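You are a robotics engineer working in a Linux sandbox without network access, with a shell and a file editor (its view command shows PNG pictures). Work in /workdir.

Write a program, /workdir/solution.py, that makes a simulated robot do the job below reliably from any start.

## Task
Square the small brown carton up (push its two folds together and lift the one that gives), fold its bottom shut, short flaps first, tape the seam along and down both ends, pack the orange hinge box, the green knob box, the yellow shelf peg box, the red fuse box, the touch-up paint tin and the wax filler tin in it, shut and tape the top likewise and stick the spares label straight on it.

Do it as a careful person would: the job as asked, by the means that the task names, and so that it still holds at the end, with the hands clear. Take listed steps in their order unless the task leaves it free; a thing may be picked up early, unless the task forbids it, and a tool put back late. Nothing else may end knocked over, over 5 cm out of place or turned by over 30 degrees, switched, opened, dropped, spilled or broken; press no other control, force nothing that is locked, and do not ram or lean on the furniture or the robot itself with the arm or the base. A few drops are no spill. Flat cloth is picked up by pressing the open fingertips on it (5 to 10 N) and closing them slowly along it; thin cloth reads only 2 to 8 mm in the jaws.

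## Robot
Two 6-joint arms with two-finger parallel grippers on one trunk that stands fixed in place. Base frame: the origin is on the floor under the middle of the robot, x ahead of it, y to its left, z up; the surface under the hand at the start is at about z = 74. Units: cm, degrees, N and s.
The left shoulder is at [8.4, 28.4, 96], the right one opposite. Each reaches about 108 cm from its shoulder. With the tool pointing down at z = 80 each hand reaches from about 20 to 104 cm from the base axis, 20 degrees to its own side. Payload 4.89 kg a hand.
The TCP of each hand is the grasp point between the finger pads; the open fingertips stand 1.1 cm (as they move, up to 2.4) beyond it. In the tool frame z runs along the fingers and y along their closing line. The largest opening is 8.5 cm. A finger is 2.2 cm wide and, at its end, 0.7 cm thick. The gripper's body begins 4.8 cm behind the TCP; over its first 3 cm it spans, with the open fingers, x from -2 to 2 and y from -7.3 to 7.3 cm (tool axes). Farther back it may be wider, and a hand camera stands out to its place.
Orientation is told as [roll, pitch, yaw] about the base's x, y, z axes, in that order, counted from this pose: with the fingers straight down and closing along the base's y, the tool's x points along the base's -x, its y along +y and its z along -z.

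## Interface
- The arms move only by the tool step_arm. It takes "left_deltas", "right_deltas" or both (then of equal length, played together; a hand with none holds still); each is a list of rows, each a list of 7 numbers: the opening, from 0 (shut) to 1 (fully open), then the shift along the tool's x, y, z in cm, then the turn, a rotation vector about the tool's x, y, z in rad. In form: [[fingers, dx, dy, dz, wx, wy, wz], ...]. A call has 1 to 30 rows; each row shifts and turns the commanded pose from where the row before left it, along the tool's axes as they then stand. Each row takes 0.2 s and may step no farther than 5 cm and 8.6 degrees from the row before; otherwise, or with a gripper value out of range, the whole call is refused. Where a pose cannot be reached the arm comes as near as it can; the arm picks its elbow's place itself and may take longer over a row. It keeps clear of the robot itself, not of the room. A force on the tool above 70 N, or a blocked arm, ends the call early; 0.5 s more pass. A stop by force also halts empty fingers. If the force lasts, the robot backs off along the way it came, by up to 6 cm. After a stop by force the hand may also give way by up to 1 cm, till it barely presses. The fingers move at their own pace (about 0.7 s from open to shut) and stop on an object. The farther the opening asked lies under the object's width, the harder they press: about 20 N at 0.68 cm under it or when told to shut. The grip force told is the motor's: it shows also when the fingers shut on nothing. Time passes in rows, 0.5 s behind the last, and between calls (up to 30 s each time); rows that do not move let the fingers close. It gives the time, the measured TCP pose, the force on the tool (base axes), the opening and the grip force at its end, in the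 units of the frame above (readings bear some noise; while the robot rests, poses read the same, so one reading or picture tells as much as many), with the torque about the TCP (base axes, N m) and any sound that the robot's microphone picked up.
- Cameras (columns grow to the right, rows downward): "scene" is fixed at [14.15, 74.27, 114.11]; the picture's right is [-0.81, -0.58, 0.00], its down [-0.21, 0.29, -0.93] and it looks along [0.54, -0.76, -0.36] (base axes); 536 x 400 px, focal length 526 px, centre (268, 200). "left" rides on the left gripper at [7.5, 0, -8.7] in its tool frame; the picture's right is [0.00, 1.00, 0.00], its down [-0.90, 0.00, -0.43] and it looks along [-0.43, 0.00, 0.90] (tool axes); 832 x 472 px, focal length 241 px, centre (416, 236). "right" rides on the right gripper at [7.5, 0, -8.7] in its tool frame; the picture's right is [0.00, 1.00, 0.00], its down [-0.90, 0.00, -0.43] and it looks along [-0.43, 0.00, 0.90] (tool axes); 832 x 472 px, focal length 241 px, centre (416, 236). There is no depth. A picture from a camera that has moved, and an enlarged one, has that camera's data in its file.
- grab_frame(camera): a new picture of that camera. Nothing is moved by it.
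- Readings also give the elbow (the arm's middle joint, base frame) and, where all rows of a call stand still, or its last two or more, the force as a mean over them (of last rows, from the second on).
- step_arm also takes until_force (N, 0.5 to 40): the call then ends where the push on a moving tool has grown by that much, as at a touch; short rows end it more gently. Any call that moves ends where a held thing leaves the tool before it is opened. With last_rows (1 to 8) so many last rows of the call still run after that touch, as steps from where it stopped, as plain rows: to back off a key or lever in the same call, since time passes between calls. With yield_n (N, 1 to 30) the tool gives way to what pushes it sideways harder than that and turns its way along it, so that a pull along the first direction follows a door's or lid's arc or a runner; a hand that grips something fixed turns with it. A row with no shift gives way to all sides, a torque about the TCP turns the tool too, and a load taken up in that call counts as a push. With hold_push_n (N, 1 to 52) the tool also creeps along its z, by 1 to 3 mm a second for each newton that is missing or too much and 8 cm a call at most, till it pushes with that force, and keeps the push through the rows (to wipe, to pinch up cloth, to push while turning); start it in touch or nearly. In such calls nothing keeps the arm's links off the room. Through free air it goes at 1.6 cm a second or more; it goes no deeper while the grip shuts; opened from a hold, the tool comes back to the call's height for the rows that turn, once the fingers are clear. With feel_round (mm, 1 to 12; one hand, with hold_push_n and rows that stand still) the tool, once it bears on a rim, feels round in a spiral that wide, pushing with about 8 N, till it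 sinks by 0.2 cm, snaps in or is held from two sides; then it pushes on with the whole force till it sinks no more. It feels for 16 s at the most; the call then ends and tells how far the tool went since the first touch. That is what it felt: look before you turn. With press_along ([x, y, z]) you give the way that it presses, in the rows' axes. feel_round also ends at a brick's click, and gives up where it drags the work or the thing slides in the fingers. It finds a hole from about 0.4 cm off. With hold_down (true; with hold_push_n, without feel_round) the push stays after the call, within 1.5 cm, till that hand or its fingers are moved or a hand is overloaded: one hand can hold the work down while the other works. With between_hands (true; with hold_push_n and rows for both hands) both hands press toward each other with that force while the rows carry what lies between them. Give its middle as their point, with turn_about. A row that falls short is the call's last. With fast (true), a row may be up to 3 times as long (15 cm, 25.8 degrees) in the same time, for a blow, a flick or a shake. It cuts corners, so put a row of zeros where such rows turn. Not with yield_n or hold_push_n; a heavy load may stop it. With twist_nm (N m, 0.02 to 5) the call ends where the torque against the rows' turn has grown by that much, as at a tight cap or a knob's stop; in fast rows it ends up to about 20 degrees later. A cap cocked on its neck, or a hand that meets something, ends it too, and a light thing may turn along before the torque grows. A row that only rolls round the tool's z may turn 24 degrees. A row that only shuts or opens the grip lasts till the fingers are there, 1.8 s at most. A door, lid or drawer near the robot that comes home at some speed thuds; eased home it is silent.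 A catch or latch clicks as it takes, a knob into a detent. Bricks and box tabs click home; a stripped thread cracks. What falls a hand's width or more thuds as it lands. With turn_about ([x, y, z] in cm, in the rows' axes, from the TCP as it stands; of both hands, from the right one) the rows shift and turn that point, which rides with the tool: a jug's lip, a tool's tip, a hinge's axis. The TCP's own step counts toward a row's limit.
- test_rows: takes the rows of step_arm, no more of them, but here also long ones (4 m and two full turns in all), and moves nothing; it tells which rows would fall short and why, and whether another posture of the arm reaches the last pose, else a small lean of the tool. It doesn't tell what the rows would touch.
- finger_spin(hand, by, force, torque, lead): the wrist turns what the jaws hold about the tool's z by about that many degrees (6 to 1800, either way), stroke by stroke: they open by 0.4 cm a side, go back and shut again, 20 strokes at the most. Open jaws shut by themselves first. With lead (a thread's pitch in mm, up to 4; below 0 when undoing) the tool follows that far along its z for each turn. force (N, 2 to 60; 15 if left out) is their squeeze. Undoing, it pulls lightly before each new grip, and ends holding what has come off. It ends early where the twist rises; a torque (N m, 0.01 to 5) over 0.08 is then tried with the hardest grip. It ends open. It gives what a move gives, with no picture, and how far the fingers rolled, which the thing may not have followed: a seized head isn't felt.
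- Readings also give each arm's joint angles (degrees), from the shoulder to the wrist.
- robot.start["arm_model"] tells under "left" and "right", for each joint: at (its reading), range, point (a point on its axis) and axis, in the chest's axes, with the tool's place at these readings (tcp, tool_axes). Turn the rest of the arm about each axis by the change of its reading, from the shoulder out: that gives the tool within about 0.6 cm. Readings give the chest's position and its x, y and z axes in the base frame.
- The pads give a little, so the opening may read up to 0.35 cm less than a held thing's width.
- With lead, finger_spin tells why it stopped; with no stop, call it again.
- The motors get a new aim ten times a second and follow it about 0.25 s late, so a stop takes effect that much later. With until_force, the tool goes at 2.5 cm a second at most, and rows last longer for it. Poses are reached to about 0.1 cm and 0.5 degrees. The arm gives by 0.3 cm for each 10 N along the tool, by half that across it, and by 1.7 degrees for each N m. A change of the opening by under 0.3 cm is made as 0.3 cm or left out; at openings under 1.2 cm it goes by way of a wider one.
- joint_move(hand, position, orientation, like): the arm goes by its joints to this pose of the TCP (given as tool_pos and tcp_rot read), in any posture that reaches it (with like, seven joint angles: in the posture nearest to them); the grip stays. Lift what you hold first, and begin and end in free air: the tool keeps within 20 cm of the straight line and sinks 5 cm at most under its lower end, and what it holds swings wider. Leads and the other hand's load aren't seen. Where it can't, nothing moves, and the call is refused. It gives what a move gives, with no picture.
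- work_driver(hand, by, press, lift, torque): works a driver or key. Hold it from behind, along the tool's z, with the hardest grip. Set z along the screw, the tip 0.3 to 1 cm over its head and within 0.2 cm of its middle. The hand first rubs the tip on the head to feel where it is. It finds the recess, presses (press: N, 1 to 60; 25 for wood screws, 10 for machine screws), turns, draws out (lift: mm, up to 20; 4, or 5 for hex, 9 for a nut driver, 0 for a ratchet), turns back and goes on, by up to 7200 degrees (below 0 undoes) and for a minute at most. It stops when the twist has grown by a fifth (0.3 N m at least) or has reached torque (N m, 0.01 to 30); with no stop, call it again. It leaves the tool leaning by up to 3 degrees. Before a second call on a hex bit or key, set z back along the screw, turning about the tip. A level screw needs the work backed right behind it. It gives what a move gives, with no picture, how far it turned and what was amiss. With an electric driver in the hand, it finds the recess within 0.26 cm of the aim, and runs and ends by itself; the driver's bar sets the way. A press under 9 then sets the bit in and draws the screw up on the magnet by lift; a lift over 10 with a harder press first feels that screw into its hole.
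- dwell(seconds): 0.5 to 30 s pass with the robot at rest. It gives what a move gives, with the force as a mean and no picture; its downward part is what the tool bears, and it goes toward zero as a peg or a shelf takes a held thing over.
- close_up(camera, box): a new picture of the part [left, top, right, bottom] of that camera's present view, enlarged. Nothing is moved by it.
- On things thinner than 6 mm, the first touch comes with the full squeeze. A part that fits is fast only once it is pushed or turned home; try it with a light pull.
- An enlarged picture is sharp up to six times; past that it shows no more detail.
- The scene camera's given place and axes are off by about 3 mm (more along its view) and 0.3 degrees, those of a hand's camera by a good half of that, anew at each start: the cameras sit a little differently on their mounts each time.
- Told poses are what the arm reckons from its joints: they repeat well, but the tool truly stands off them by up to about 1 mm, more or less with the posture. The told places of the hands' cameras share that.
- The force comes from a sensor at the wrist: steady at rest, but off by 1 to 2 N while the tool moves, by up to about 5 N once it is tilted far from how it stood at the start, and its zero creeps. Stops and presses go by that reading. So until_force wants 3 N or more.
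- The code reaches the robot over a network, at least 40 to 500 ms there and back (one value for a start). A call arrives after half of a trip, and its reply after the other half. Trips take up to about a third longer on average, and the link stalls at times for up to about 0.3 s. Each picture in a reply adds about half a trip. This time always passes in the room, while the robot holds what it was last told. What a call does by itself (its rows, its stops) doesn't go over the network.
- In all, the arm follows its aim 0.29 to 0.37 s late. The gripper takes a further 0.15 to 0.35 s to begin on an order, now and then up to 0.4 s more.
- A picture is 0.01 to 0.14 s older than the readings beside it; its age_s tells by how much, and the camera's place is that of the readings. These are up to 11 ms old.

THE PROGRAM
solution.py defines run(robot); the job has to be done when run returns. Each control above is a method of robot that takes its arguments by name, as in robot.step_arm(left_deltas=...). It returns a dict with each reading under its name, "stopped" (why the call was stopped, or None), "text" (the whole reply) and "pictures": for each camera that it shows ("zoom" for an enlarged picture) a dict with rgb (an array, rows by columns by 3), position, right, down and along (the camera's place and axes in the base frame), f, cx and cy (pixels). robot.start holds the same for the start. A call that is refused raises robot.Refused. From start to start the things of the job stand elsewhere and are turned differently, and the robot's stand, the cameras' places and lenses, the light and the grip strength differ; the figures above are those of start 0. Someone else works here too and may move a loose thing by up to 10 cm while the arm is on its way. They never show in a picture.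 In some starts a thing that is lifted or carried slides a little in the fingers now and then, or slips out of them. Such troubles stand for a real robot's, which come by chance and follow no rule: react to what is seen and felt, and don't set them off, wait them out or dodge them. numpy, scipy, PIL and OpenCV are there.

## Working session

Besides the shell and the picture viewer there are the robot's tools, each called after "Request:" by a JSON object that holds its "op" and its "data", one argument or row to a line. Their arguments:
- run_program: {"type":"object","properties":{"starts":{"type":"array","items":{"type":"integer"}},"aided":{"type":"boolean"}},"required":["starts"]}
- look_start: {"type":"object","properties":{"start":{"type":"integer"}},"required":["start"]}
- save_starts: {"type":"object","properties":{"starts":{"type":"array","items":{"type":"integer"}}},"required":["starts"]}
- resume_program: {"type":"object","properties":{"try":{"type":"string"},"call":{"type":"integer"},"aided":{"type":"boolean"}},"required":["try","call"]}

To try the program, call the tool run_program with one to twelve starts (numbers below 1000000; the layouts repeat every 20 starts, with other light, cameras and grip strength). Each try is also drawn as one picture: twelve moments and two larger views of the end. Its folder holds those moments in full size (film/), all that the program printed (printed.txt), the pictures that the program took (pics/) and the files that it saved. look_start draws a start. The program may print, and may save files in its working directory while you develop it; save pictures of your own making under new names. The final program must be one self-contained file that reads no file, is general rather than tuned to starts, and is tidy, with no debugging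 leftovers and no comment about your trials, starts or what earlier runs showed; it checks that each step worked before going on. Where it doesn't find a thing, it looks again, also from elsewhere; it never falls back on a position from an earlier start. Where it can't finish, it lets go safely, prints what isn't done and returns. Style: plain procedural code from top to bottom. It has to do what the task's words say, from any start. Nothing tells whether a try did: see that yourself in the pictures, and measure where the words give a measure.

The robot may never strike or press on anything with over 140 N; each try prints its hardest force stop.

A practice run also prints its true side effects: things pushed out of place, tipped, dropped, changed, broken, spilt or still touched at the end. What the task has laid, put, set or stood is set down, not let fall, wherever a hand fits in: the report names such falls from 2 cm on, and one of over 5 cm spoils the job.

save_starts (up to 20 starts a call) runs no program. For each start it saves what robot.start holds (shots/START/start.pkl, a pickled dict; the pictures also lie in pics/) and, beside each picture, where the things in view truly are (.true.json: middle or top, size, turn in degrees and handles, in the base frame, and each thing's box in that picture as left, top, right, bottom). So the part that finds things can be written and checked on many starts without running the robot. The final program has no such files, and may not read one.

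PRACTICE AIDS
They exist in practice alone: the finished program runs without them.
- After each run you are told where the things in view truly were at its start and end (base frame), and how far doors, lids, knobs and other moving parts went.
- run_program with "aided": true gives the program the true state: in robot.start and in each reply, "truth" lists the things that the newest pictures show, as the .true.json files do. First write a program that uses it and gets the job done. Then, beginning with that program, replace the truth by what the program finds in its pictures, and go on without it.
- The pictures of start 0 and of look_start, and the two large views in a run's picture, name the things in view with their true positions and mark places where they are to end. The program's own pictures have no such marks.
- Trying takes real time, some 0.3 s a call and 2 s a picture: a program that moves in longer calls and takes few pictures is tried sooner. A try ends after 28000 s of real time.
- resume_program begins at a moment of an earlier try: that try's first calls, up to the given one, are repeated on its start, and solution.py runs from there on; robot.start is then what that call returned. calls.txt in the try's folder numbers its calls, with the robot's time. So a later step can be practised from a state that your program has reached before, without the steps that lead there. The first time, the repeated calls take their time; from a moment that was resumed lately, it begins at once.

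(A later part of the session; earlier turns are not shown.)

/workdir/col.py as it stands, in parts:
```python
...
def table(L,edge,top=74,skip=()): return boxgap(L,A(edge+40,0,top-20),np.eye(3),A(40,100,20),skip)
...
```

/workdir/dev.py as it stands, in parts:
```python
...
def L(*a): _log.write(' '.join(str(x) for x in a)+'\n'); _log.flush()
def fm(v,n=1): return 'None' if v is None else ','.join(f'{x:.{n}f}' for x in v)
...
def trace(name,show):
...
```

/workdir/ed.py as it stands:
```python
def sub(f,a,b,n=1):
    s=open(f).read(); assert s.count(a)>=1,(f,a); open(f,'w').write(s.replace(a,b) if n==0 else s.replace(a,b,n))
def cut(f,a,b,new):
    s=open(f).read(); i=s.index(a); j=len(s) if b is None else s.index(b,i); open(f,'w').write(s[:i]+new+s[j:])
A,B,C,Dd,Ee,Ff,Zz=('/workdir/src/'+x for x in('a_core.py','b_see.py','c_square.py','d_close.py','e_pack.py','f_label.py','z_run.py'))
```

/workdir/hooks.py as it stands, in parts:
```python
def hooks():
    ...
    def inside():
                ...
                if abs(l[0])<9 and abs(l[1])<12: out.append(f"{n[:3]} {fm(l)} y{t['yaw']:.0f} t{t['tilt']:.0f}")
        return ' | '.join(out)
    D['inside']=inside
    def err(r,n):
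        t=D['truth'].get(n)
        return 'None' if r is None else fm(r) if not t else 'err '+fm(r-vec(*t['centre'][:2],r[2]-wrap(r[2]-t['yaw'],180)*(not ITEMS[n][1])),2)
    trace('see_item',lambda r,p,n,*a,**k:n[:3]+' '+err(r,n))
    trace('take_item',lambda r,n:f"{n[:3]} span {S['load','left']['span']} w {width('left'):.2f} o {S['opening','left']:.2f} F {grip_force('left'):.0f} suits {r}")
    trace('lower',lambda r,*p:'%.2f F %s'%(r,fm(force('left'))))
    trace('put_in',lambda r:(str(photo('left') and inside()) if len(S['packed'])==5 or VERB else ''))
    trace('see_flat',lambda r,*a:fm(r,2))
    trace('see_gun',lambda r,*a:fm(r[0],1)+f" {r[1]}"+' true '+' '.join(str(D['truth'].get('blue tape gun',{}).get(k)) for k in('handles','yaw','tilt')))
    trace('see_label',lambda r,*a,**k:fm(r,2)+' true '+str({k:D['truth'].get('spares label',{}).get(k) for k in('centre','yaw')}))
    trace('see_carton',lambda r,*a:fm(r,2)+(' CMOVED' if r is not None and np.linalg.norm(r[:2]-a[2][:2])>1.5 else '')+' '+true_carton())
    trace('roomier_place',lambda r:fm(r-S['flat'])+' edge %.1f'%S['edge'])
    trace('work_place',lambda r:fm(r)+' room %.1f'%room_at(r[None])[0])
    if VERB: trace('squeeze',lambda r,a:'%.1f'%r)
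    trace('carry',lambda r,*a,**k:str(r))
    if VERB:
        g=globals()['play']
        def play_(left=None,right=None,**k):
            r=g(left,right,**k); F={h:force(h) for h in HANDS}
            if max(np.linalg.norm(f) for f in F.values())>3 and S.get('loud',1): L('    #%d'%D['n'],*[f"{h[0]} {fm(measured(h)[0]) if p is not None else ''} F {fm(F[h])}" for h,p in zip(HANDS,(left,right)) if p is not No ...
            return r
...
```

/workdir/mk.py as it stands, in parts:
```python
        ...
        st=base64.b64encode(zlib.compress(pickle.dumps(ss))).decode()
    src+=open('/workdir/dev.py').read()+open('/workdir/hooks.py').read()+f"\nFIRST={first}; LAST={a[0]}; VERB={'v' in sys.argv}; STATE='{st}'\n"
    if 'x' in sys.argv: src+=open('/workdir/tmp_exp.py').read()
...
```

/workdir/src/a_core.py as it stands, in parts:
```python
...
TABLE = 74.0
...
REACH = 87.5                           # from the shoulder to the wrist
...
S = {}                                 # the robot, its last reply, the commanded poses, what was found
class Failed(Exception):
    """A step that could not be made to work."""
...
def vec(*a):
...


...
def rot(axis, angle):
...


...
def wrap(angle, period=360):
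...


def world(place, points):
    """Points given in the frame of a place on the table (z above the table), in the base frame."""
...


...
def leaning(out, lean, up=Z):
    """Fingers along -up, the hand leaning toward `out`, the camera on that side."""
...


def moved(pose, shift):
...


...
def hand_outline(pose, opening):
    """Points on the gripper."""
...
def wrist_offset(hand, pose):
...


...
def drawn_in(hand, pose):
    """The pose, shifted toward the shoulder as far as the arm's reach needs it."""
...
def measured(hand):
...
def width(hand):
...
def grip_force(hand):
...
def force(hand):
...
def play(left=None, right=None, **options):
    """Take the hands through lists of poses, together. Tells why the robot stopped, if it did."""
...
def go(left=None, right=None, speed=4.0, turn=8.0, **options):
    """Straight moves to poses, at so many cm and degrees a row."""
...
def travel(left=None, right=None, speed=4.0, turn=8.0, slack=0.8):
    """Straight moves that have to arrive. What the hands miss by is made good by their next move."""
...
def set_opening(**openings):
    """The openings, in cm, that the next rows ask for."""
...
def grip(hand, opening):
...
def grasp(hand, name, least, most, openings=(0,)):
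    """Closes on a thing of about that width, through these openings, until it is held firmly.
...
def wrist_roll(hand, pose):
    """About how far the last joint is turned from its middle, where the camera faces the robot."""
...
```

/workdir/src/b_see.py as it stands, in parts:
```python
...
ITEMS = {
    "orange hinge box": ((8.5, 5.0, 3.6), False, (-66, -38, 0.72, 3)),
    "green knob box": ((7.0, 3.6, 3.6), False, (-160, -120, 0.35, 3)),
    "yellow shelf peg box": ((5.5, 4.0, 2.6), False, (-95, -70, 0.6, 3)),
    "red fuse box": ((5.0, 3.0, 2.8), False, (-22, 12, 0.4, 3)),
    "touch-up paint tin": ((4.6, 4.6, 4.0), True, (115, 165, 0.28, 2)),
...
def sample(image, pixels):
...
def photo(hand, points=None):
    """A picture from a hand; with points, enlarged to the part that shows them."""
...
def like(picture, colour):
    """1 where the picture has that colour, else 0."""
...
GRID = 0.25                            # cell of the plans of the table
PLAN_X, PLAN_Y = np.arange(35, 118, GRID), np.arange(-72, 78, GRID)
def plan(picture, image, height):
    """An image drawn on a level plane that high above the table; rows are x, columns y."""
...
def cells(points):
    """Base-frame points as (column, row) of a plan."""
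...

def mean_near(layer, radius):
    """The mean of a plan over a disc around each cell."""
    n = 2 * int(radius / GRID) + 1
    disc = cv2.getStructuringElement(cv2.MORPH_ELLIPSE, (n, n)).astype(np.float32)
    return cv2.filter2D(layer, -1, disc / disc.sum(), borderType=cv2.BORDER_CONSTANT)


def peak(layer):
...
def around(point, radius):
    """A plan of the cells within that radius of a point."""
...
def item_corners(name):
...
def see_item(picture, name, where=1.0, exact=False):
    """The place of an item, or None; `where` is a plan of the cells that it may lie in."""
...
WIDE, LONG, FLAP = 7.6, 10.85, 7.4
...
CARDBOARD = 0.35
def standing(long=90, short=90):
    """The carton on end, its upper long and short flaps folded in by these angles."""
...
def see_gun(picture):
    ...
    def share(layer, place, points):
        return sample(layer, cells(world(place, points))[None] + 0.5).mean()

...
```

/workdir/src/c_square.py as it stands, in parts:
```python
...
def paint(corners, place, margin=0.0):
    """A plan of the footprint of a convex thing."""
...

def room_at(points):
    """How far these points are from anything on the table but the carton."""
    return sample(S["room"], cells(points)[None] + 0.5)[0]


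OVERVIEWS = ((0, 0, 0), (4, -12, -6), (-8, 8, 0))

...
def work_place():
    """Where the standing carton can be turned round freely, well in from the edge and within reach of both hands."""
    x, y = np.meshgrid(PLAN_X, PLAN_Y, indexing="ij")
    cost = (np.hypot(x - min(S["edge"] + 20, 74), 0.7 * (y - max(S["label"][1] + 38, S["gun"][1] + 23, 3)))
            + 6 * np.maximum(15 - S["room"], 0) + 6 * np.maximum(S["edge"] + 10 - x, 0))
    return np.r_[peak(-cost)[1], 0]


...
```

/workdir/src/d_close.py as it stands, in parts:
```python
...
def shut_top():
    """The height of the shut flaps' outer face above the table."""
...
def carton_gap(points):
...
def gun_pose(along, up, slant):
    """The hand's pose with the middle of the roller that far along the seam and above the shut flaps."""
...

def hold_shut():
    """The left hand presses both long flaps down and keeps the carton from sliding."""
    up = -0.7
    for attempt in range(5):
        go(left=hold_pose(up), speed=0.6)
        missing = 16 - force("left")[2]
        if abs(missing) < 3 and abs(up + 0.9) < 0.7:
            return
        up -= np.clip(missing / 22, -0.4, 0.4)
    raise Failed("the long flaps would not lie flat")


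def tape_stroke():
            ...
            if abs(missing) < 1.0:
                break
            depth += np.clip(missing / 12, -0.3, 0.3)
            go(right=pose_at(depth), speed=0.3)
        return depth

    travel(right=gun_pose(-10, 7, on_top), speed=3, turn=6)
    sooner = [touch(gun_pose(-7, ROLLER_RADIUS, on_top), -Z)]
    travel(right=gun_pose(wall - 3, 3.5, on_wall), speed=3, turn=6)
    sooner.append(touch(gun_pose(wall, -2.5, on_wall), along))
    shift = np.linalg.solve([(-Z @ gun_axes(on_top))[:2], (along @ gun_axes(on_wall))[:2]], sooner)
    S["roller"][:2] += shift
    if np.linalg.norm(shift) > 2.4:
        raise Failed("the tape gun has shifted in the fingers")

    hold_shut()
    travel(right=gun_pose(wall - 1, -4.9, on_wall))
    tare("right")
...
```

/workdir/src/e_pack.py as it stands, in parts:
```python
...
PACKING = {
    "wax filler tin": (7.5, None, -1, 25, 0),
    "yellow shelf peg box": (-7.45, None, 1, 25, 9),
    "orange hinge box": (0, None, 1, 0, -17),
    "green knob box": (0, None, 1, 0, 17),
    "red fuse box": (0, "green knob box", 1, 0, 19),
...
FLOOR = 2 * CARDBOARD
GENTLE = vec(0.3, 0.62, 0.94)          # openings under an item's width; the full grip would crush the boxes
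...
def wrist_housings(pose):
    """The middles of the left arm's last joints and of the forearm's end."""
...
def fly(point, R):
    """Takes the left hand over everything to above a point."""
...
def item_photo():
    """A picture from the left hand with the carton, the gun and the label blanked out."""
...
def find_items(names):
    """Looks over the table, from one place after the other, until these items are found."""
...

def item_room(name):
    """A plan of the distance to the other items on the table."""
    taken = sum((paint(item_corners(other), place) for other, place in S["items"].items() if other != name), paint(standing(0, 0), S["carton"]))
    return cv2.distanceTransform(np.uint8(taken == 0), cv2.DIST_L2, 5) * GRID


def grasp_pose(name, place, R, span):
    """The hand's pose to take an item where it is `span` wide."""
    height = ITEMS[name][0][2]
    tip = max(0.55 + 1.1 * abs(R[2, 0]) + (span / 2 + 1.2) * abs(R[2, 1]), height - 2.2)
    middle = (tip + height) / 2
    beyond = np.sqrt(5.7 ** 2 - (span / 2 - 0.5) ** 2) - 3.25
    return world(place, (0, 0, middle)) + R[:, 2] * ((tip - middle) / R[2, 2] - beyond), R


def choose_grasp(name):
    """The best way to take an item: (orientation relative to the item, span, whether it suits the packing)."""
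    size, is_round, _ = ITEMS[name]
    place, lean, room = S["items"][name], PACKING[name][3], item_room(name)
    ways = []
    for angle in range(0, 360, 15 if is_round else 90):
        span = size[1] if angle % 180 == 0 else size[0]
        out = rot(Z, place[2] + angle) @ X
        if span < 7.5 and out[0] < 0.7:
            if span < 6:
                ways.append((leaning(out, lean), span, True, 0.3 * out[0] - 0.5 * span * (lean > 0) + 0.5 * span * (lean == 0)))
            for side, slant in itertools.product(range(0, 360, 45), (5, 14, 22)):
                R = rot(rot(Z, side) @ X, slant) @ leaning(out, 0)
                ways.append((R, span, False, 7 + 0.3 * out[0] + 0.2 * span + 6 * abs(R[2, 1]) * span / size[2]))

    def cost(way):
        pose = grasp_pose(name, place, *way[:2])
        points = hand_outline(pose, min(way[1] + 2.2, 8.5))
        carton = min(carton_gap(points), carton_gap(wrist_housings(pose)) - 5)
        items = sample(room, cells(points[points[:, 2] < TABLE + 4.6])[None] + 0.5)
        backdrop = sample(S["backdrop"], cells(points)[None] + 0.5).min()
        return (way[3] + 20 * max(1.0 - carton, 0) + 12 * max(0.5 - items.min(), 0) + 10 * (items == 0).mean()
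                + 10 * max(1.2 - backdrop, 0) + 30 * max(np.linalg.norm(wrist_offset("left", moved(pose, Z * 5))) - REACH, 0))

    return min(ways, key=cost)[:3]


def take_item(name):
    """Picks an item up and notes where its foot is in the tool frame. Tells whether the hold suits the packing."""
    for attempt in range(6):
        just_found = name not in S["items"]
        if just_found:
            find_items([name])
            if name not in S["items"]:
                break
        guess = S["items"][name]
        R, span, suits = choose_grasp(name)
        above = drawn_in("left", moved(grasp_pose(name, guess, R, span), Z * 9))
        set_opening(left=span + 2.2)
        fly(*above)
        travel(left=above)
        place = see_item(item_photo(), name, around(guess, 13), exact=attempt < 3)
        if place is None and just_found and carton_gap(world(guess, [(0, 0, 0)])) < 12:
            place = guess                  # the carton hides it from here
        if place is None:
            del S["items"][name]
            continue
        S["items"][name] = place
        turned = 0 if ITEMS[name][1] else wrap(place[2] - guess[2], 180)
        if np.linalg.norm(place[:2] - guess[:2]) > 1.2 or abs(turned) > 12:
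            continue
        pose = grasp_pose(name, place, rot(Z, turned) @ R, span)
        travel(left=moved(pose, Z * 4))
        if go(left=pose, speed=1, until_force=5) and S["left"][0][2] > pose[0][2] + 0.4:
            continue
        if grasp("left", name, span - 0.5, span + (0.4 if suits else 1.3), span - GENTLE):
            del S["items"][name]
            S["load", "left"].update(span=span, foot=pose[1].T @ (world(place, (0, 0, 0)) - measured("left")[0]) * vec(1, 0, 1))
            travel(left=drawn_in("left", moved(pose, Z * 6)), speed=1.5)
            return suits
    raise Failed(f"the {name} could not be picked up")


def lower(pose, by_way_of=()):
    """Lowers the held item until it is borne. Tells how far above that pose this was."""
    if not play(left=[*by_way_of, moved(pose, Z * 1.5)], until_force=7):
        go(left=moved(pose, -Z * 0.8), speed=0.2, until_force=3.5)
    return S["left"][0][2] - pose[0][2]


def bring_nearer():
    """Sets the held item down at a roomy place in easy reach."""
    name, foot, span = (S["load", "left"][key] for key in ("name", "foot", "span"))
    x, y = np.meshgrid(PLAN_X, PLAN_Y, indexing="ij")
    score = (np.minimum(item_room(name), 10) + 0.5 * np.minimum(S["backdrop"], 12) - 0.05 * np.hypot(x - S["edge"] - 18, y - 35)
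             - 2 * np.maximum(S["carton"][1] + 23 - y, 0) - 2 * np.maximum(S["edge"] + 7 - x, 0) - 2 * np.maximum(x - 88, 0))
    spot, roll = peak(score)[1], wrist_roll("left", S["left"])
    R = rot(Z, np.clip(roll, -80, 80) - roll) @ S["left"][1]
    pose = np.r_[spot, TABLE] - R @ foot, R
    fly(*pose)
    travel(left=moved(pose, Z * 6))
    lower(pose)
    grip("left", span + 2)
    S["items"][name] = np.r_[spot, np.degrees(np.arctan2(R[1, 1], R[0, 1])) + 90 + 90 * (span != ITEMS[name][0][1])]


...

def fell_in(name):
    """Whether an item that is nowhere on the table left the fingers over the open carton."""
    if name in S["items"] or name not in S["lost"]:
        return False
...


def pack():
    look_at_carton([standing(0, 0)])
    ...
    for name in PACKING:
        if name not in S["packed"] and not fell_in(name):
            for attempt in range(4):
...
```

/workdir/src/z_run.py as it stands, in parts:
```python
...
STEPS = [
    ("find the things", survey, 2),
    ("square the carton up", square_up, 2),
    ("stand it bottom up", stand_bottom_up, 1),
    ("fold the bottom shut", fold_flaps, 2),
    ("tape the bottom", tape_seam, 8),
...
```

View /workdir/v/a.png

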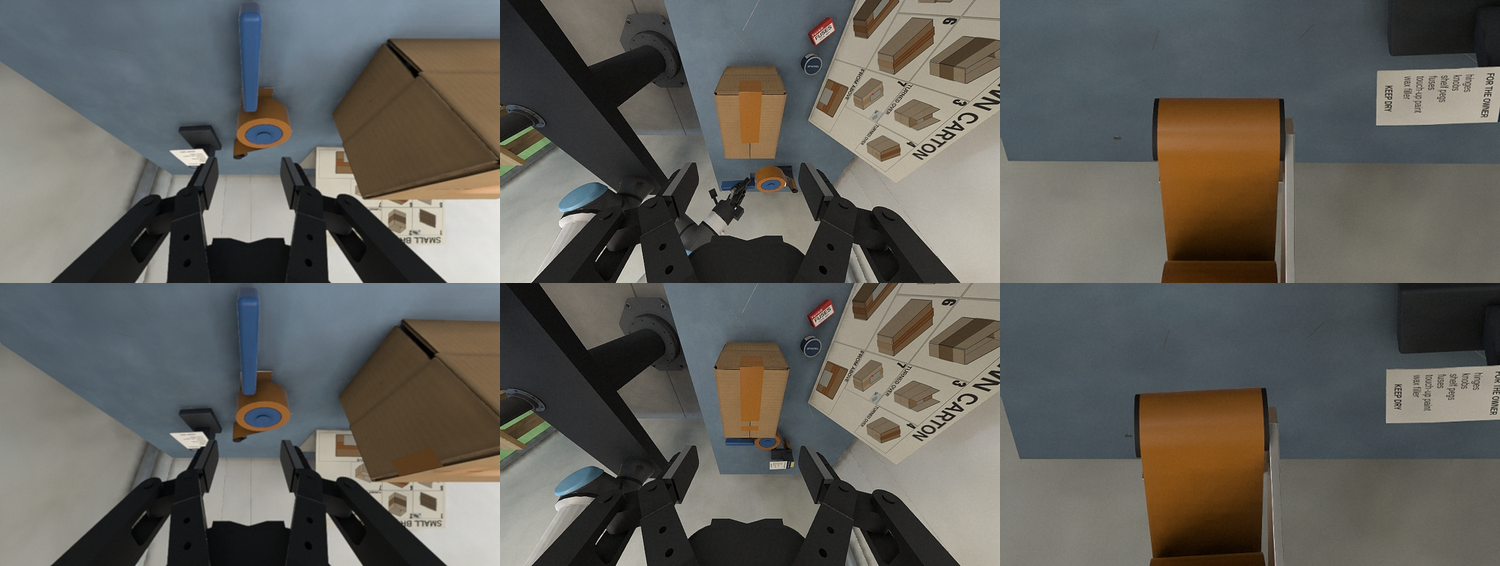

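```bash
cd /workdir && cp -r src src_060 && cat > p1.py <<'EOF'
from ed import *
sub(Dd,'''    travel(right=gun_pose(wall - 3, 3.5, on_wall), speed=3, turn=6)
''','''    hold_shut()
    travel(right=gun_pose(wall - 3, 3.5, on_wall), speed=3, turn=6)
''')
cut(Ee,'def item_room(name):','def grasp_pose(','''def item_room(name):
    """A plan of the distance to the carton and to the other items on the table."""
    others = sum(paint(item_corners(other), place) for other, place in S["items"].items() if other != name)
    return cv2.distanceTransform(np.uint8(others + paint(standing(0, 0), S["carton"]) == 0), cv2.DIST_L2, 5) * GRID


def handiness(room):
    """A plan of how good each spot on the table is for picking an item up from it."""
    x, y = np.meshgrid(PLAN_X, PLAN_Y, indexing="ij")
    amiss = np.maximum(S["carton"][1] + 23 - y, 0) + np.maximum(S["edge"] + 7 - x, 0) + np.maximum(x - 88, 0)
    return np.minimum(room, 10) + 0.5 * np.minimum(S["backdrop"], 12) - 0.05 * np.hypot(x - S["edge"] - 18, y - 35) - 2 * amiss


def overreach(pose):
    return max(np.linalg.norm(wrist_offset("left", moved(pose, Z * 5))) - REACH, 0)


def misfit(pose, opening, room):
    """How badly the left hand fits at that pose, between the carton, the other items and the backdrop."""
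    points = hand_outline(pose, opening)
    carton = min(carton_gap(points), carton_gap(wrist_housings(pose)) - 5)
    items = np.where(points[:, 2] < TABLE + 4.6, on_plan(room, points), 1)
    return (20 * max(1.0 - carton, 0) + 12 * max(0.5 - items.min(), 0) + (items == 0).sum()
            + 10 * max(1.2 - on_plan(S["backdrop"], points).min(), 0) + 30 * overreach(pose))


def slanted(R, slants):
    """That orientation, slanted by these angles to all sides."""
    return [rot(rot(Z, side) @ X, slant) @ R for side in range(0, 360, 45) for slant in slants]


''')
cut(Ee,'            for side, slant in itertools.product(range(0, 360, 45), (5, 14, 22)):','def take_item(','''            for R in slanted(leaning(out, 0), (5, 14, 22)):
                ways.append((R, span, False, 7 + 0.3 * out[0] + 0.2 * span + 6 * abs(R[2, 1]) * span / size[2]))
    return min(ways, key=lambda way: way[3] + misfit(grasp_pose(name, place, *way[:2]), min(way[1] + 2.2, 8.5), room))[:3]


def drag_item(name):
    """Presses on an item with shut fingers and draws it to where it is easier to take."""
    size, room = ITEMS[name][0], item_room(name)
    top, handy, clear = world(S["items"].pop(name), (0, 0, size[2])), handiness(room), np.minimum(room, S["backdrop"])
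    way = max((rot(Z, angle) @ X * 9 for angle in range(0, 360, 15)),
              key=lambda w: on_plan(handy, [top + w])[0] + 8 * min(on_plan(clear, [top + w / 2, top + w]).min() - size[0] / 2, 0))
    poses = [(top + Z * (np.abs(R[2, :2]) @ (1.1, 0.7)) - R[:, 2] * 2.4, R)
             for angle in range(60, 301, 30) for R in slanted(leaning(rot(Z, angle) @ X, 0), (10, 22, 33, 43))]
    pose = min(poses, key=lambda p: misfit(p, 0, room) + misfit(moved(p, way), 0, room) + 6 * p[1][2, 2] + p[1][0, 0])
    set_opening(left=0)
    fly(*pose)
    travel(left=moved(pose, Z * 2.5))
    if go(left=moved(pose, -Z * 0.8), speed=0.2, until_force=3.5):
        go(left=moved(S["left"], -Z * 0.25))
        go(left=moved(S["left"], way), speed=0.5, until_force=15)


def see_in_carton(name):
    """The middle of an item that lies anyhow in the open carton, and the heading of its length; or None."""
    size, _, colour = ITEMS[name]
    heights, tracks = np.arange(FLOOR + size[2] / 2, 8, 0.2), []
    for along in (-12.5, -2.5):
        fly(world(S["carton"], (0, along, 24)), leaning(rot(Z, S["carton"][2]) @ Y, 0))
        picture = photo("left")
        own = plan(picture, like(picture, colour), 4) * paint(standing(0, 0), S["carton"])
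        amount, spot = peak(mean_near(own, 2))
        if amount < 0.08:
            return None
        blob = np.argwhere((mean_near(own, 0.3) > 0.5) * around(spot, size[0])) * GRID + (PLAN_X[0], PLAN_Y[0])
        middle, sides, heading = cv2.minAreaRect(np.float32(blob))
        eye = picture["position"]
        tracks.append(eye + np.outer((eye[2] - TABLE - heights) / (eye[2] - TABLE - 4), np.r_[middle, TABLE + 4] - eye))
    return np.mean(tracks, 0)[np.linalg.norm(tracks[0] - tracks[1], axis=1).argmin()], heading + 90 * (sides[1] > sides[0])


def fish_out(name):
    """Takes an item that has fallen into the carton out again. Tells whether it could."""
    size, is_round, _ = ITEMS[name]
    used = []

    def cost(way):
        pose, span, skew = way
        points = (hand_outline(pose, span + 1.4) - world(S["carton"], (0, 0, 0))) @ rot(Z, S["carton"][2])
        gaps = ((WIDE, LONG) - np.abs(points[:, :2])).min(1) - CARDBOARD + 0.3 * np.maximum(points[:, 2] - shut_top(), 0)
        return (2 * max(0.3 - gaps[points[:, 2] < shut_top() + FLAP].min(), 0) + 0.1 * span + 0.03 * skew
                + 2 * abs(pose[1][2, 1]) + pose[1][2, 2] + sum(abs(pose[1][:, 1] @ axis) ** 8 for axis in used))

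    for attempt in range(5):
        set_opening(left=8.5)
        seen = see_in_carton(name)
        if seen is None:
            return False
        middle, heading = seen
        ways = []
        for angle in range(0, 360, 15):
            out, skew = rot(Z, heading + angle) @ X, 0 if is_round else abs(wrap(angle, 90))
            span = size[1] if abs(wrap(angle, 180)) < 45 else size[0]
            if out[0] < 0.7 and skew < 20 and span < 7.5:
                ways += [((middle + Z * 0.3 - R[:, 2] * 1.6, R), span, skew) for R in slanted(leaning(out, 0), (4, 12, 20, 28))]
        pose, span, _ = min(ways, key=cost)
        used.append(pose[1][:, 1])
        way_in = [(pose[0] + pose[1][:, 2] * -2 + Z * 14, pose[1]), moved(pose, pose[1][:, 2] * -2 + Z * 2)]
        set_opening(left=span + 1.4)
        fly(*way_in[0])
        if not play(left=way_in, until_force=8):
            go(left=pose, speed=0.3, until_force=4)
        held = S["left"][0][2] < pose[0][2] + 1.2 and grasp("left", name, size[2] - 0.5, span + 1.2,
                                                           np.arange(span + 0.7, size[2] - 1, -0.32))
        if held:
            S["load", "left"].update(span=span, foot=pose[1].T @ (middle - Z * size[2] / 2 - S["left"][0]))
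        travel(left=way_in[0], speed=1.5, slack=4)
        if held:
            return True
    return False


''')
cut(Ee,'def take_item(name):','def lower(','''def take_item(name):
    """Picks an item up and notes where its foot is in the tool frame. Tells whether the hold suits the packing."""
    missed = 0
    for attempt in range(10):
        just_found = name not in S["items"]
        if just_found:
            find_items([name])
        if name not in S["items"]:
            if name in S["lost"] and fish_out(name):
                return False
            break
        guess = S["items"][name]
        R, span, suits = choose_grasp(name)
        above = drawn_in("left", moved(grasp_pose(name, guess, R, span), Z * 9))
        set_opening(left=span + 2.2)
        fly(*above)
        travel(left=above)
        place = see_item(item_photo(), name, around(guess, 13), exact=attempt < 3)
        if place is None and just_found and carton_gap(world(guess, [(0, 0, 0)])) < 12:
            place = guess                  # the carton hides it from here
        if place is None:
            del S["items"][name]
            continue
        S["items"][name] = place
        turned = 0 if ITEMS[name][1] else wrap(place[2] - guess[2], 180)
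        if np.linalg.norm(place[:2] - guess[:2]) > 1.2 or abs(turned) > 12:
            continue
        pose = grasp_pose(name, place, rot(Z, turned) @ R, span)
        if overreach(pose) > 1 or missed > 1:
            drag_item(name)
            missed = 0
            continue
        travel(left=moved(pose, Z * 4))
        blocked = go(left=pose, speed=1, until_force=5) and S["left"][0][2] > pose[0][2] + 0.4
        if not blocked and grasp("left", name, span - 0.5, span + (0.4 if suits else 1.3), span - GENTLE):
            del S["items"][name]
            S["load", "left"].update(span=span, foot=pose[1].T @ (world(place, (0, 0, 0)) - measured("left")[0]) * vec(1, 0, 1))
            travel(left=drawn_in("left", moved(pose, Z * 6)), speed=1.5)
            return suits
        missed += 1
    raise Failed(f"the {name} could not be picked up")


''')
cut(Ee,'''    x, y = np.meshgrid(PLAN_X, PLAN_Y, indexing="ij")
    score = ''','    R = rot(Z, np.clip(roll','''    spot, roll = peak(handiness(item_room(name)))[1], wrist_roll("left", S["left"])
''')
cut(Ee,'def fell_in(name):','def pack():','')
cut(Ee,'        if name not in S["packed"] and not fell_in(name):',None,'''        if name in S["packed"]:
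            continue
        for attempt in range(4):
            if take_item(name):
                break
            bring_nearer()
        else:
            raise Failed(f"there was no room to take the {name}")
        put_in()
        S["packed"].add(name)
''')
sub(B,'def mean_near(','''def on_plan(layer, points):
    return sample(layer.astype(np.float32), cells(points)[None] + 0.5)[0]


def mean_near(''')
sub(B,'return sample(layer, cells(world(place, points))[None] + 0.5).mean()','return on_plan(layer, world(place, points)).mean()')
cut(C,'def room_at(points):','OVERVIEWS =','')
s=open(C).read().replace('room_at(','on_plan(S["room"], '); open(C,'w').write(s)
sub('/workdir/hooks.py','room_at(r[None])','on_plan(S["room"],r[None])')
sub('/workdir/hooks.py',"    trace('lower',","""    trace('drag_item',lambda r,n:n[:3]+' to '+fm(measured('left')[0])+' F '+fm(force('left')))
    trace('see_in_carton',lambda r,n:n[:3]+(' None ' if r is None else ' '+fm((r[0]-world(S['carton'],(0,0,0)))@rot(Z,S['carton'][2]))+' h%.0f '%wrap(r[1],180))+' TRUE '+' '.join(x for x in inside().split(' | ') if x[:3]==n[:3]))
    trace('fish_out',lambda r,n:f"{n[:3]} {r} w {width('left'):.2f} F {grip_force('left'):.0f}")
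    trace('lower',""")
EOF
python3 p1.py && grep -n 'on_plan' src/c_square.py && cat > tmp_exp.py <<'EOF'

# test rig: each item is let go once over the carton
_put=put_in
def put_in():
    name=S["load","left"]["name"]
    if name in D.setdefault('dropped',set()): return _put()
    D['dropped'].add(name)
    g=np.random.default_rng(int(abs(S['carton'][0]*1e4+S['carton'][1]*1e3))+len(D['dropped']))
    along,base,side,lean,tilt=PACKING[name]
    fly(world(S['carton'],(g.uniform(-2.5,2.5),g.uniform(min(along,0),6.5),0)),rot(Z,S['carton'][2]+g.uniform(-25,25))@leaning(Y*side,lean))
    L('DROP',name,'call',D['n']); keep=S["load","left"]; grip('left',keep['span']+1.5); S['lost'][name]=measured('left')[0]
    raise Failed('rig drop')
STEPS[6]=('pack it',pack,20)
EOF
python3 mk.py 6 x; grep -n '"lost"' src/*.py
```

```text
81:    start = min(on_plan(S["room"], world(flat, FLAT_RIM)).min(), 0.8)
84:        way = min(on_plan(S["room"], world(flat + change * k, FLAT_RIM)).min() for k in (0.5, 1))
85:        fingers = on_plan(S["room"], world(flat + change, FINGER_ROOM))
src/a_core.py:178:                S["lost"][lost["name"]] = measured(hand)[0]
src/d_close.py:120:    if "tape gun" in S["lost"]:
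src/d_close.py:226:            S["lost"].pop("tape gun", None)
src/d_close.py:388:        if not S["gun in place"] and "tape gun" not in S["lost"]:
src/e_pack.py:209:            if name in S["lost"] and fish_out(name):
```

Request:
{"op": "run_program", "data": {
  "starts": [85,82,20,21,23,27,31,34],
  "aided": true
}}

```text
start 85: the program ran to its end; ended at 2526 s after 1418 calls; force stops 0; side effects: spares paint was dropped, not set down; spares hinges was dropped, not set down; spares knobs was dropped, not set down; spares wax was dropped, not set down; orange hinge box was let fall 20 cm into its place; green knob box was let fall 17 cm into its place; picture: runs/061_start85/film.png
truly, at the start (base frame, cm): small brown carton middle [72.7, 13.1, 74.2], turned -71.0 degrees; orange hinge box middle [103.3, 40.7, 75.8], turned 70.0 degrees; small brown carton inside top [68.5, 11.7, 81.6], turned -71.0 degrees; green knob box middle [87.3, 49.6, 75.8], turned -103.0 degrees; yellow shelf peg box middle [101.4, 28.6, 75.3], turned -38.0 degrees; red fuse box middle [87.7, 39.5, 75.4], turned 60.0 degrees; touch-up paint tin middle [88.1, 21.2, 76.0], turned 104.0 degrees; wax filler tin middle [66.6, 44.7, 75.2], turned 143.0 degrees; spares label middle [73.1, -43.2, 81.5], turned -95.0 degrees; small brown carton back bottom flap middle [69.1, -3.4, 75.1], turned to 0.0 degrees (shut 90.0, open 0.0); small brown carton front bottom flap middle [64.4, 10.3, 74.2], turned to 0.0 degrees (shut 90.0, open 0.0); small brown carton back wall middle [77.4, -0.7, 75.1], turned to 178.0 degrees (shut 90.0, open 0.0); small brown carton left bottom flap middle [63.8, 13.5, 74.8], turned to 0.0 degrees (shut 90.0, open 0.0); small brown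 carton left wall middle [71.7, 16.2, 74.8], turned to 2.0 degrees (shut 90.0, open 0.0); blue tape gun middle [83.4, -22.5, 76.9], turned 13.0 degrees; small brown carton back top flap middle [85.7, 2.1, 75.1], turned to 0.0 degrees (shut 90.0, open 0.0)
truly, at the end (base frame, cm): small brown carton middle [61.9, 2.9, 79.2], turned 98.0 degrees; orange hinge box middle [65.6, 2.6, 76.5], turned -82.0 degrees; small brown carton inside top [69.3, 3.9, 74.8], turned 98.0 degrees; green knob box middle [72.2, 3.7, 76.3], turned -82.0 degrees; yellow shelf peg box middle [71.8, -3.4, 76.7], turned -172.0 degrees; red fuse box middle [73.0, 3.8, 79.7], turned 97.0 degrees; touch-up paint tin middle [63.5, 10.8, 77.0], turned 8.0 degrees; wax filler tin middle [68.5, 11.1, 75.9], turned -15.0 degrees; spares label middle [73.1, -43.2, 81.5], turned -95.0 degrees; small brown carton left top flap middle [70.8, -6.9, 87.6], turned to 0.0 degrees (shut 90.0, open 0.0); small brown carton back top flap middle [76.8, 4.4, 88.0], turned to -1.3 degrees (shut 90.0, open 0.0); small brown carton front top flap middle [61.8, 2.9, 88.0], turned to -1.2 degrees (shut 90.0, open 0.0); small brown carton left wall middle [70.8, -6.9, 79.3], turned to 91.8 degrees (shut 90.0, open 0.0); small brown carton right top flap middle [67.8, 14.3, 87.6], turned to -1.3 degrees (shut 90.0, open 0.0); small brown carton back wall middle [76.7, 4.4, 79.3], turned to 88.2 degrees (shut 90.0, open 0.0); small brown carton left bottom flap middle [70.4, -3.3, 74.6], turned to 89.7 degrees (shut 90.0, open 0.0)
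truly, parts that move: small brown carton back bottom flap turns from 90 (shut) to 0 (open) degrees: 0 at the start, 0 to 90.3 on the way, 89.8 at the end; small brown carton front bottom flap turns from 90 (shut) to 0 (open) degrees: 0 at the start, 0 to 90.3 on the way, 89.8 at the end; small brown carton back wall turns from 90 (shut) to 0 (open) degrees: 178 at the start, 45 to 178 on the way, 88.2 at the end; small brown carton left bottom flap turns from 90 (shut) to 0 (open) degrees: 0 at the start, 0 to 160.1 on the way, 89.7 at the end; small brown carton left wall turns from 90 (shut) to 0 (open) degrees: 2 at the start, 2 to 135 on the way, 91.8 at the end; small brown carton back top flap turns from 90 (shut) to 0 (open) degrees: 0 at the start, -2 to 0.8 on the way, -1.3 at the end; small brown carton left top flap turns from 90 (shut) to 0 (open) degrees: 0 at the start, 0 to 0 on the way, 0 at the end; small brown carton right wall turns from 90 (shut) to 0 (open) degrees: 2 at the start, 2 to 135 on the way, 91.8 at the end
Trouble at the step 'tape the bottom': the tape gun slipped out of the fingers.
Trouble at the step 'pack it': rig drop.
Trouble at the step 'pack it': the wax filler tin could not be picked up.
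Trouble at the step 'pack it': the wax filler tin slipped out of the fingers.
Trouble at the step 'pack it': rig drop.
Trouble at the step 'pack it': rig drop.
Trouble at the step 'pack it': rig drop.
Trouble at the step 'pack it': the green knob box slipped out of the fingers.
Trouble at the step 'pack it': the green knob box slipped out of the fingers.
Trouble at the step 'pack it': the green knob box slipped out of the fingers.
Trouble at the step 'pack it': the green knob box slipped out of the fingers.
Trouble at the step 'pack it': the green knob box slipped out of the fingers.
Trouble at the step 'pack it': the green knob box slipped out of the fingers.
Trouble at the step 'pack it': the red fuse box slipped out of the fingers.
Trouble at the step 'pack it': rig drop.
Trouble at the step 'pack it': the touch-up paint tin could not be picked up.
Trouble at the step 'pack it': the touch-up paint tin could not be picked up.
Trouble at the step 'pack it': the touch-up paint tin could not be picked up.
Trouble at the step 'pack it': the touch-up paint tin could not be picked up.
Trouble at the step 'pack it': the touch-up paint tin could not be picked up.
Trouble at the step 'pack it': the touch-up paint tin could not be picked up.
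Not done: pack it.

start 82: the program ran to its end; ended at 655 s after 374 calls; force stops 0; side effects: spares wax was dropped, not set down; wax filler tin was let fall 19 cm into its place; picture: runs/061_start82/film.png
truly, at the start (base frame, cm): small brown carton middle [71.9, 1.8, 74.2], turned -70.0 degrees; orange hinge box middle [89.6, 24.6, 75.8], turned -151.0 degrees; small brown carton inside top [67.7, 0.2, 81.6], turned -70.0 degrees; green knob box middle [75.4, 38.3, 75.8], turned 37.0 degrees; yellow shelf peg box middle [94.3, 7.1, 75.3], turned -16.0 degrees; red fuse box middle [76.7, 23.9, 75.4], turned 104.0 degrees; touch-up paint tin middle [86.2, 34.7, 76.0], turned 106.0 degrees; wax filler tin middle [98.0, 40.1, 75.2], turned -157.0 degrees; spares label middle [83.0, -45.9, 81.5], turned -104.0 degrees; small brown carton back bottom flap middle [68.7, -14.8, 75.1], turned to 0.0 degrees (shut 90.0, open 0.0); small brown carton front bottom flap middle [63.7, -1.3, 74.2], turned to 0.0 degrees (shut 90.0, open 0.0); small brown carton right bottom flap middle [70.2, -17.8, 74.4], turned to -0.0 degrees (shut 90.0, open 0.0); small brown carton left bottom flap middle [62.9, 1.9, 74.8], turned to 0.0 degrees (shut 90.0, open 0.0); small brown carton back wall middle [76.9, -11.8, 75.1], turned to 178.0 degrees (shut 90.0, open 0.0); small brown carton left wall middle [70.8, 4.8, 74.8], turned to 2.0 degrees (shut 90.0, open 0.0); blue tape gun middle [78.7, -28.9, 76.9], turned 5.0 degrees
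truly, at the end (base frame, cm): small brown carton middle [66.8, 3.1, 79.2], turned 91.0 degrees; orange hinge box middle [89.6, 24.6, 75.8], turned -151.0 degrees; small brown carton inside top [74.2, 3.2, 74.8], turned 91.0 degrees; green knob box middle [75.4, 38.3, 75.8], turned 37.0 degrees; yellow shelf peg box middle [94.3, 7.1, 75.3], turned -16.0 degrees; touch-up paint tin middle [86.2, 34.7, 76.0], turned 106.0 degrees; wax filler tin middle [78.9, 3.1, 77.1], turned -149.0 degrees; spares label middle [83.0, -45.9, 81.5], turned -104.0 degrees; small brown carton right top flap middle [74.1, 13.7, 87.6], turned to -0.0 degrees (shut 90.0, open 0.0); small brown carton left top flap middle [74.3, -7.7, 87.6], turned to 0.0 degrees (shut 90.0, open 0.0); small brown carton back top flap middle [81.6, 2.8, 88.0], turned to 0.4 degrees (shut 90.0, open 0.0); small brown carton front top flap middle [66.8, 3.1, 88.0], turned to 0.7 degrees (shut 90.0, open 0.0); small brown carton right wall middle [74.1, 13.7, 79.2], turned to 91.5 degrees (shut 90.0, open 0.0); small brown carton left wall middle [74.3, -7.7, 79.2], turned to 91.5 degrees (shut 90.0, open 0.0); small brown carton back wall middle [81.6, 2.8, 79.2], turned to 88.5 degrees (shut 90.0, open 0.0); small brown carton right bottom flap middle [74.0, 10.0, 74.6], turned to 90.0 degrees (shut 90.0, open 0.0)
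truly, parts that move: small brown carton back bottom flap turns from 90 (shut) to 0 (open) degrees: 0 at the start, 0 to 90.3 on the way, 90.3 at the end; small brown carton front bottom flap turns from 90 (shut) to 0 (open) degrees: 0 at the start, 0 to 90.4 on the way, 90.3 at the end; small brown carton right bottom flap turns from 90 (shut) to 0 (open) degrees: -0 at the start, -0 to 165.4 on the way, 90 at the end; small brown carton left bottom flap turns from 90 (shut) to 0 (open) degrees: 0 at the start, 0 to 159.9 on the way, 90 at the end; small brown carton back wall turns from 90 (shut) to 0 (open) degrees: 178 at the start, 45 to 178 on the way, 88.5 at the end; small brown carton left wall turns from 90 (shut) to 0 (open) degrees: 2 at the start, 2 to 135 on the way, 91.5 at the end; small brown carton left top flap turns from 90 (shut) to 0 (open) degrees: 0 at the start, 0 to 0 on the way, 0 at the end; small brown carton back top flap turns from 90 (shut) to 0 (open) degrees: 0 at the start, 0 to 1.5 on the way, 0.4 at the end
Trouble at the step 'pack it': rig drop.
Trouble at the step 'pack it': a hand did not get to its place (out of reach).
Trouble at the step 'pack it': a hand did not get to its place (out of reach).
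Trouble at the step 'pack it': a hand did not get to its place (out of reach).
Trouble at the step 'pack it': a hand did not get to its place (out of reach).
Trouble at the step 'pack it': a hand did not get to its place (out of reach).
Trouble at the step 'pack it': a hand did not get to its place (out of reach).
Trouble at the step 'pack it': a hand did not get to its place (out of reach).
Trouble at the step 'pack it': a hand did not get to its place (out of reach).
Trouble at the step 'pack it': a hand did not get to its place (out of reach).
Trouble at the step 'pack it': a hand did not get to its place (out of reach).
Trouble at the step 'pack it': a hand did not get to its place (out of reach).
Trouble at the step 'pack it': a hand did not get to its place (out of reach).
Trouble at the step 'pack it': a hand did not get to its place (out of reach).
Trouble at the step 'pack it': a hand did not get to its place (out of reach).
Trouble at the step 'pack it': a hand did not get to its place (out of reach).
Trouble at the step 'pack it': a hand did not get to its place (out of reach).
Trouble at the step 'pack it': a hand did not get to its place (out of reach).
Trouble at the step 'pack it': a hand did not get to its place (out of reach).
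Trouble at the step 'pack it': a hand did not get to its place (out of reach).
Not done: pack it.

start 20: the program ran to its end; ended at 1754 s after 886 calls; force stops 0; side effects: spares wax was dropped, not set down; wax filler tin was let fall 20 cm into its place; picture: runs/061_start20/film.png
truly, at the start (base frame, cm): small brown carton middle [63.5, 0.2, 74.2], turned -90.0 degrees; orange hinge box middle [85.9, 25.4, 75.8], turned 108.0 degrees; small brown carton inside top [59.0, 0.2, 81.6], turned -90.0 degrees; green knob box middle [52.3, 38.0, 75.8], turned -6.0 degrees; yellow shelf peg box middle [60.7, 36.8, 75.3], turned -38.0 degrees; red fuse box middle [51.3, 24.7, 75.4], turned 171.0 degrees; touch-up paint tin middle [73.4, 24.5, 76.0], turned -132.0 degrees; wax filler tin middle [61.2, 15.6, 75.2], turned 25.0 degrees; spares label middle [69.2, -49.5, 81.5], turned -90.0 degrees; small brown carton back bottom flap middle [54.7, -14.3, 75.1], turned to 0.0 degrees (shut 90.0, open 0.0); small brown carton back wall middle [63.5, -14.3, 75.1], turned to 178.0 degrees (shut 90.0, open 0.0); small brown carton right bottom flap middle [55.1, -17.5, 74.4], turned to -0.0 degrees (shut 90.0, open 0.0); small brown carton right wall middle [63.5, -17.5, 74.4], turned to 2.0 degrees (shut 90.0, open 0.0); small brown carton front bottom flap middle [54.7, 0.2, 74.2], turned to 0.0 degrees (shut 90.0, open 0.0); small brown carton left bottom flap middle [55.1, 3.5, 74.8], turned to 0.0 degrees (shut 90.0, open 0.0); small brown carton left wall middle [63.5, 3.5, 74.8], turned to 2.0 degrees (shut 90.0, open 0.0)
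truly, at the end (base frame, cm): small brown carton middle [49.7, -2.6, 79.3], turned 93.0 degrees; orange hinge box middle [61.8, -3.9, 78.2], turned -83.0 degrees; small brown carton inside top [57.1, -2.2, 74.8], turned 93.0 degrees; green knob box middle [52.3, 38.0, 75.8], turned -6.0 degrees; yellow shelf peg box middle [59.1, -10.7, 76.0], turned 177.0 degrees; red fuse box middle [51.3, 24.7, 75.4], turned 171.0 degrees; touch-up paint tin middle [73.4, 24.5, 76.0], turned -132.0 degrees; wax filler tin middle [61.4, 5.0, 75.9], turned -143.0 degrees; spares label middle [69.2, -49.5, 81.5], turned -90.0 degrees; small brown carton back top flap middle [64.5, -2.2, 88.0], turned to 0.7 degrees (shut 90.0, open 0.0); small brown carton right top flap middle [56.5, 8.3, 87.6], turned to -0.9 degrees (shut 90.0, open 0.0); small brown carton left top flap middle [57.7, -13.1, 87.6], turned to 0.0 degrees (shut 90.0, open 0.0); small brown carton front top flap middle [49.6, -2.7, 88.0], turned to -1.3 degrees (shut 90.0, open 0.0); small brown carton right wall middle [56.5, 8.2, 79.3], turned to 91.7 degrees (shut 90.0, open 0.0); small brown carton back wall middle [64.5, -2.2, 79.2], turned to 88.3 degrees (shut 90.0, open 0.0); small brown carton left wall middle [57.7, -13.1, 79.3], turned to 91.7 degrees (shut 90.0, open 0.0)
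truly, parts that move: small brown carton back bottom flap turns from 90 (shut) to 0 (open) degrees: 0 at the start, 0 to 90.3 on the way, 89.9 at the end; small brown carton back wall turns from 90 (shut) to 0 (open) degrees: 178 at the start, 45 to 178 on the way, 88.3 at the end; small brown carton right bottom flap turns from 90 (shut) to 0 (open) degrees: -0 at the start, -0 to 166.1 on the way, 89.7 at the end; small brown carton right wall turns from 90 (shut) to 0 (open) degrees: 2 at the start, 2 to 135 on the way, 91.7 at the end; small brown carton front bottom flap turns from 90 (shut) to 0 (open) degrees: 0 at the start, 0 to 90.4 on the way, 90 at the end; small brown carton left bottom flap turns from 90 (shut) to 0 (open) degrees: 0 at the start, 0 to 158.8 on the way, 89.7 at the end; small brown carton left wall turns from 90 (shut) to 0 (open) degrees: 2 at the start, 2 to 135 on the way, 91.7 at the end; small brown carton left top flap turns from 90 (shut) to 0 (open) degrees: 0 at the start, 0 to 0 on the way, 0 at the end
Trouble at the step 'pack it': rig drop.
Trouble at the step 'pack it': rig drop.
Trouble at the step 'pack it': rig drop.
Trouble at the step 'pack it': the orange hinge box slipped out of the fingers.
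Trouble at the step 'pack it': the orange hinge box slipped out of the fingers.
Trouble at the step 'pack it': the orange hinge box slipped out of the fingers.
Trouble at the step 'pack it': the orange hinge box slipped out of the fingers.
Trouble at the step 'pack it': the orange hinge box could not be picked up.
Trouble at the step 'pack it': the orange hinge box could not be picked up.
Trouble at the step 'pack it': the orange hinge box could not be picked up.
Trouble at the step 'pack it': a hand did not get to its place (out of reach).
Trouble at the step 'pack it': a hand did not get to its place (out of reach).
Trouble at the step 'pack it': a hand did not get to its place (out of reach).
Trouble at the step 'pack it': a hand did not get to its place (out of reach).
Trouble at the step 'pack it': a hand did not get to its place (out of reach).
Trouble at the step 'pack it': a hand did not get to its place (out of reach).
Trouble at the step 'pack it': a hand did not get to its place (out of reach).
Trouble at the step 'pack it': a hand did not get to its place (out of reach).
Trouble at the step 'pack it': a hand did not get to its place (out of reach).
Trouble at the step 'pack it': a hand did not get to its place (out of reach).
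Not done: pack it.

start 21: the program ran to its end; ended at 5959 s after 2994 calls; force stops 0; side effects: spares wax was dropped, not set down; wax filler tin was let fall 20 cm into its place; picture: runs/061_start21/film.png
truly, at the start (base frame, cm): small brown carton middle [73.5, 0.2, 74.2], turned -90.0 degrees; orange hinge box middle [60.5, 30.3, 75.8], turned 127.0 degrees; small brown carton inside top [69.0, 0.2, 81.6], turned -90.0 degrees; green knob box middle [80.8, 37.0, 75.8], turned 162.0 degrees; yellow shelf peg box middle [89.8, 5.6, 75.3], turned 47.0 degrees; red fuse box middle [68.0, 19.1, 75.4], turned 166.0 degrees; touch-up paint tin middle [78.7, 17.1, 76.0], turned -12.0 degrees; wax filler tin middle [90.7, 35.9, 75.2], turned -136.0 degrees; spares label middle [79.2, -49.5, 81.5], turned -90.0 degrees; small brown carton back bottom flap middle [64.7, -14.3, 75.1], turned to 0.0 degrees (shut 90.0, open 0.0); small brown carton back wall middle [73.5, -14.3, 75.1], turned to 178.0 degrees (shut 90.0, open 0.0); small brown carton front bottom flap middle [64.7, 0.2, 74.2], turned to 0.0 degrees (shut 90.0, open 0.0); small brown carton left bottom flap middle [65.1, 3.5, 74.8], turned to 0.0 degrees (shut 90.0, open 0.0); blue tape gun middle [76.3, -35.1, 76.9], turned 2.0 degrees; small brown carton back top flap middle [82.3, -14.3, 75.1], turned to 0.0 degrees (shut 90.0, open 0.0); small brown carton left wall middle [73.5, 3.5, 74.8], turned to 2.0 degrees (shut 90.0, open 0.0)
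truly, at the end (base frame, cm): small brown carton middle [62.2, 3.3, 79.2], turned 83.0 degrees; orange hinge box middle [60.5, 30.3, 75.8], turned 127.0 degrees; small brown carton inside top [69.5, 2.4, 74.8], turned 83.0 degrees; green knob box middle [80.8, 37.0, 75.8], turned 162.0 degrees; yellow shelf peg box middle [89.8, 5.6, 75.3], turned 47.0 degrees; red fuse box middle [68.0, 19.1, 75.4], turned 166.0 degrees; touch-up paint tin middle [86.0, 23.9, 76.0], turned -8.0 degrees; wax filler tin middle [68.7, 8.6, 75.9], turned -82.0 degrees; spares label middle [79.2, -49.5, 81.5], turned -90.0 degrees; small brown carton front top flap middle [62.1, 3.3, 88.0], turned to -0.7 degrees (shut 90.0, open 0.0); small brown carton back top flap middle [77.0, 1.4, 88.0], turned to -1.4 degrees (shut 90.0, open 0.0); small brown carton right top flap middle [70.9, 13.0, 87.6], turned to -0.0 degrees (shut 90.0, open 0.0); small brown carton left top flap middle [68.2, -8.2, 87.6], turned to 0.0 degrees (shut 90.0, open 0.0); small brown carton right wall middle [70.9, 13.0, 79.2], turned to 90.0 degrees (shut 90.0, open 0.0); small brown carton back wall middle [76.9, 1.4, 79.2], turned to 90.0 degrees (shut 90.0, open 0.0); small brown carton left wall middle [68.2, -8.2, 79.2], turned to 90.0 degrees (shut 90.0, open 0.0)
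truly, parts that move: small brown carton back bottom flap turns from 90 (shut) to 0 (open) degrees: 0 at the start, 0 to 90.3 on the way, 90.1 at the end; small brown carton back wall turns from 90 (shut) to 0 (open) degrees: 178 at the start, 45 to 178 on the way, 90 at the end; small brown carton front bottom flap turns from 90 (shut) to 0 (open) degrees: 0 at the start, 0 to 90.3 on the way, 90.1 at the end; small brown carton left bottom flap turns from 90 (shut) to 0 (open) degrees: 0 at the start, 0 to 155.1 on the way, 89.8 at the end; small brown carton back top flap turns from 90 (shut) to 0 (open) degrees: 0 at the start, -1.5 to 0.6 on the way, -1.4 at the end; small brown carton left wall turns from 90 (shut) to 0 (open) degrees: 2 at the start, 2 to 135 on the way, 90 at the end; small brown carton left top flap turns from 90 (shut) to 0 (open) degrees: 0 at the start, 0 to 0 on the way, 0 at the end; small brown carton right bottom flap turns from 90 (shut) to 0 (open) degrees: -0 at the start, -0 to 171.2 on the way, 89.8 at the end
Trouble at the step 'pack it': rig drop.
Trouble at the step 'pack it': the wax filler tin could not be picked up.
Trouble at the step 'pack it': the wax filler tin could not be picked up.
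Trouble at the step 'pack it': the wax filler tin could not be picked up.
Trouble at the step 'pack it': the wax filler tin could not be picked up.
Trouble at the step 'pack it': the wax filler tin could not be picked up.
Trouble at the step 'pack it': the wax filler tin could not be picked up.
Trouble at the step 'pack it': the wax filler tin could not be picked up.
Trouble at the step 'pack it': the wax filler tin could not be picked up.
Trouble at the step 'pack it': the wax filler tin could not be picked up.
Trouble at the step 'pack it': the wax filler tin could not be picked up.
Trouble at the step 'pack it': the wax filler tin could not be picked up.
Trouble at the step 'pack it': the wax filler tin could not be picked up.
Trouble at the step 'pack it': the wax filler tin could not be picked up.
Trouble at the step 'pack it': the wax filler tin could not be picked up.
Trouble at the step 'pack it': the wax filler tin could not be picked up.
Trouble at the step 'pack it': the wax filler tin could not be picked up.
Trouble at the step 'pack it': the wax filler tin could not be picked up.
Trouble at the step 'pack it': the wax filler tin could not be picked up.
Trouble at the step 'pack it': the wax filler tin could not be picked up.
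Not done: pack it.

start 23: the program ran to its end; ended at 572 s after 361 calls; force stops 0; side effects: spares wax was dropped, not set down; wax filler tin was let fall 20 cm into its place; picture: runs/061_start23/film.png
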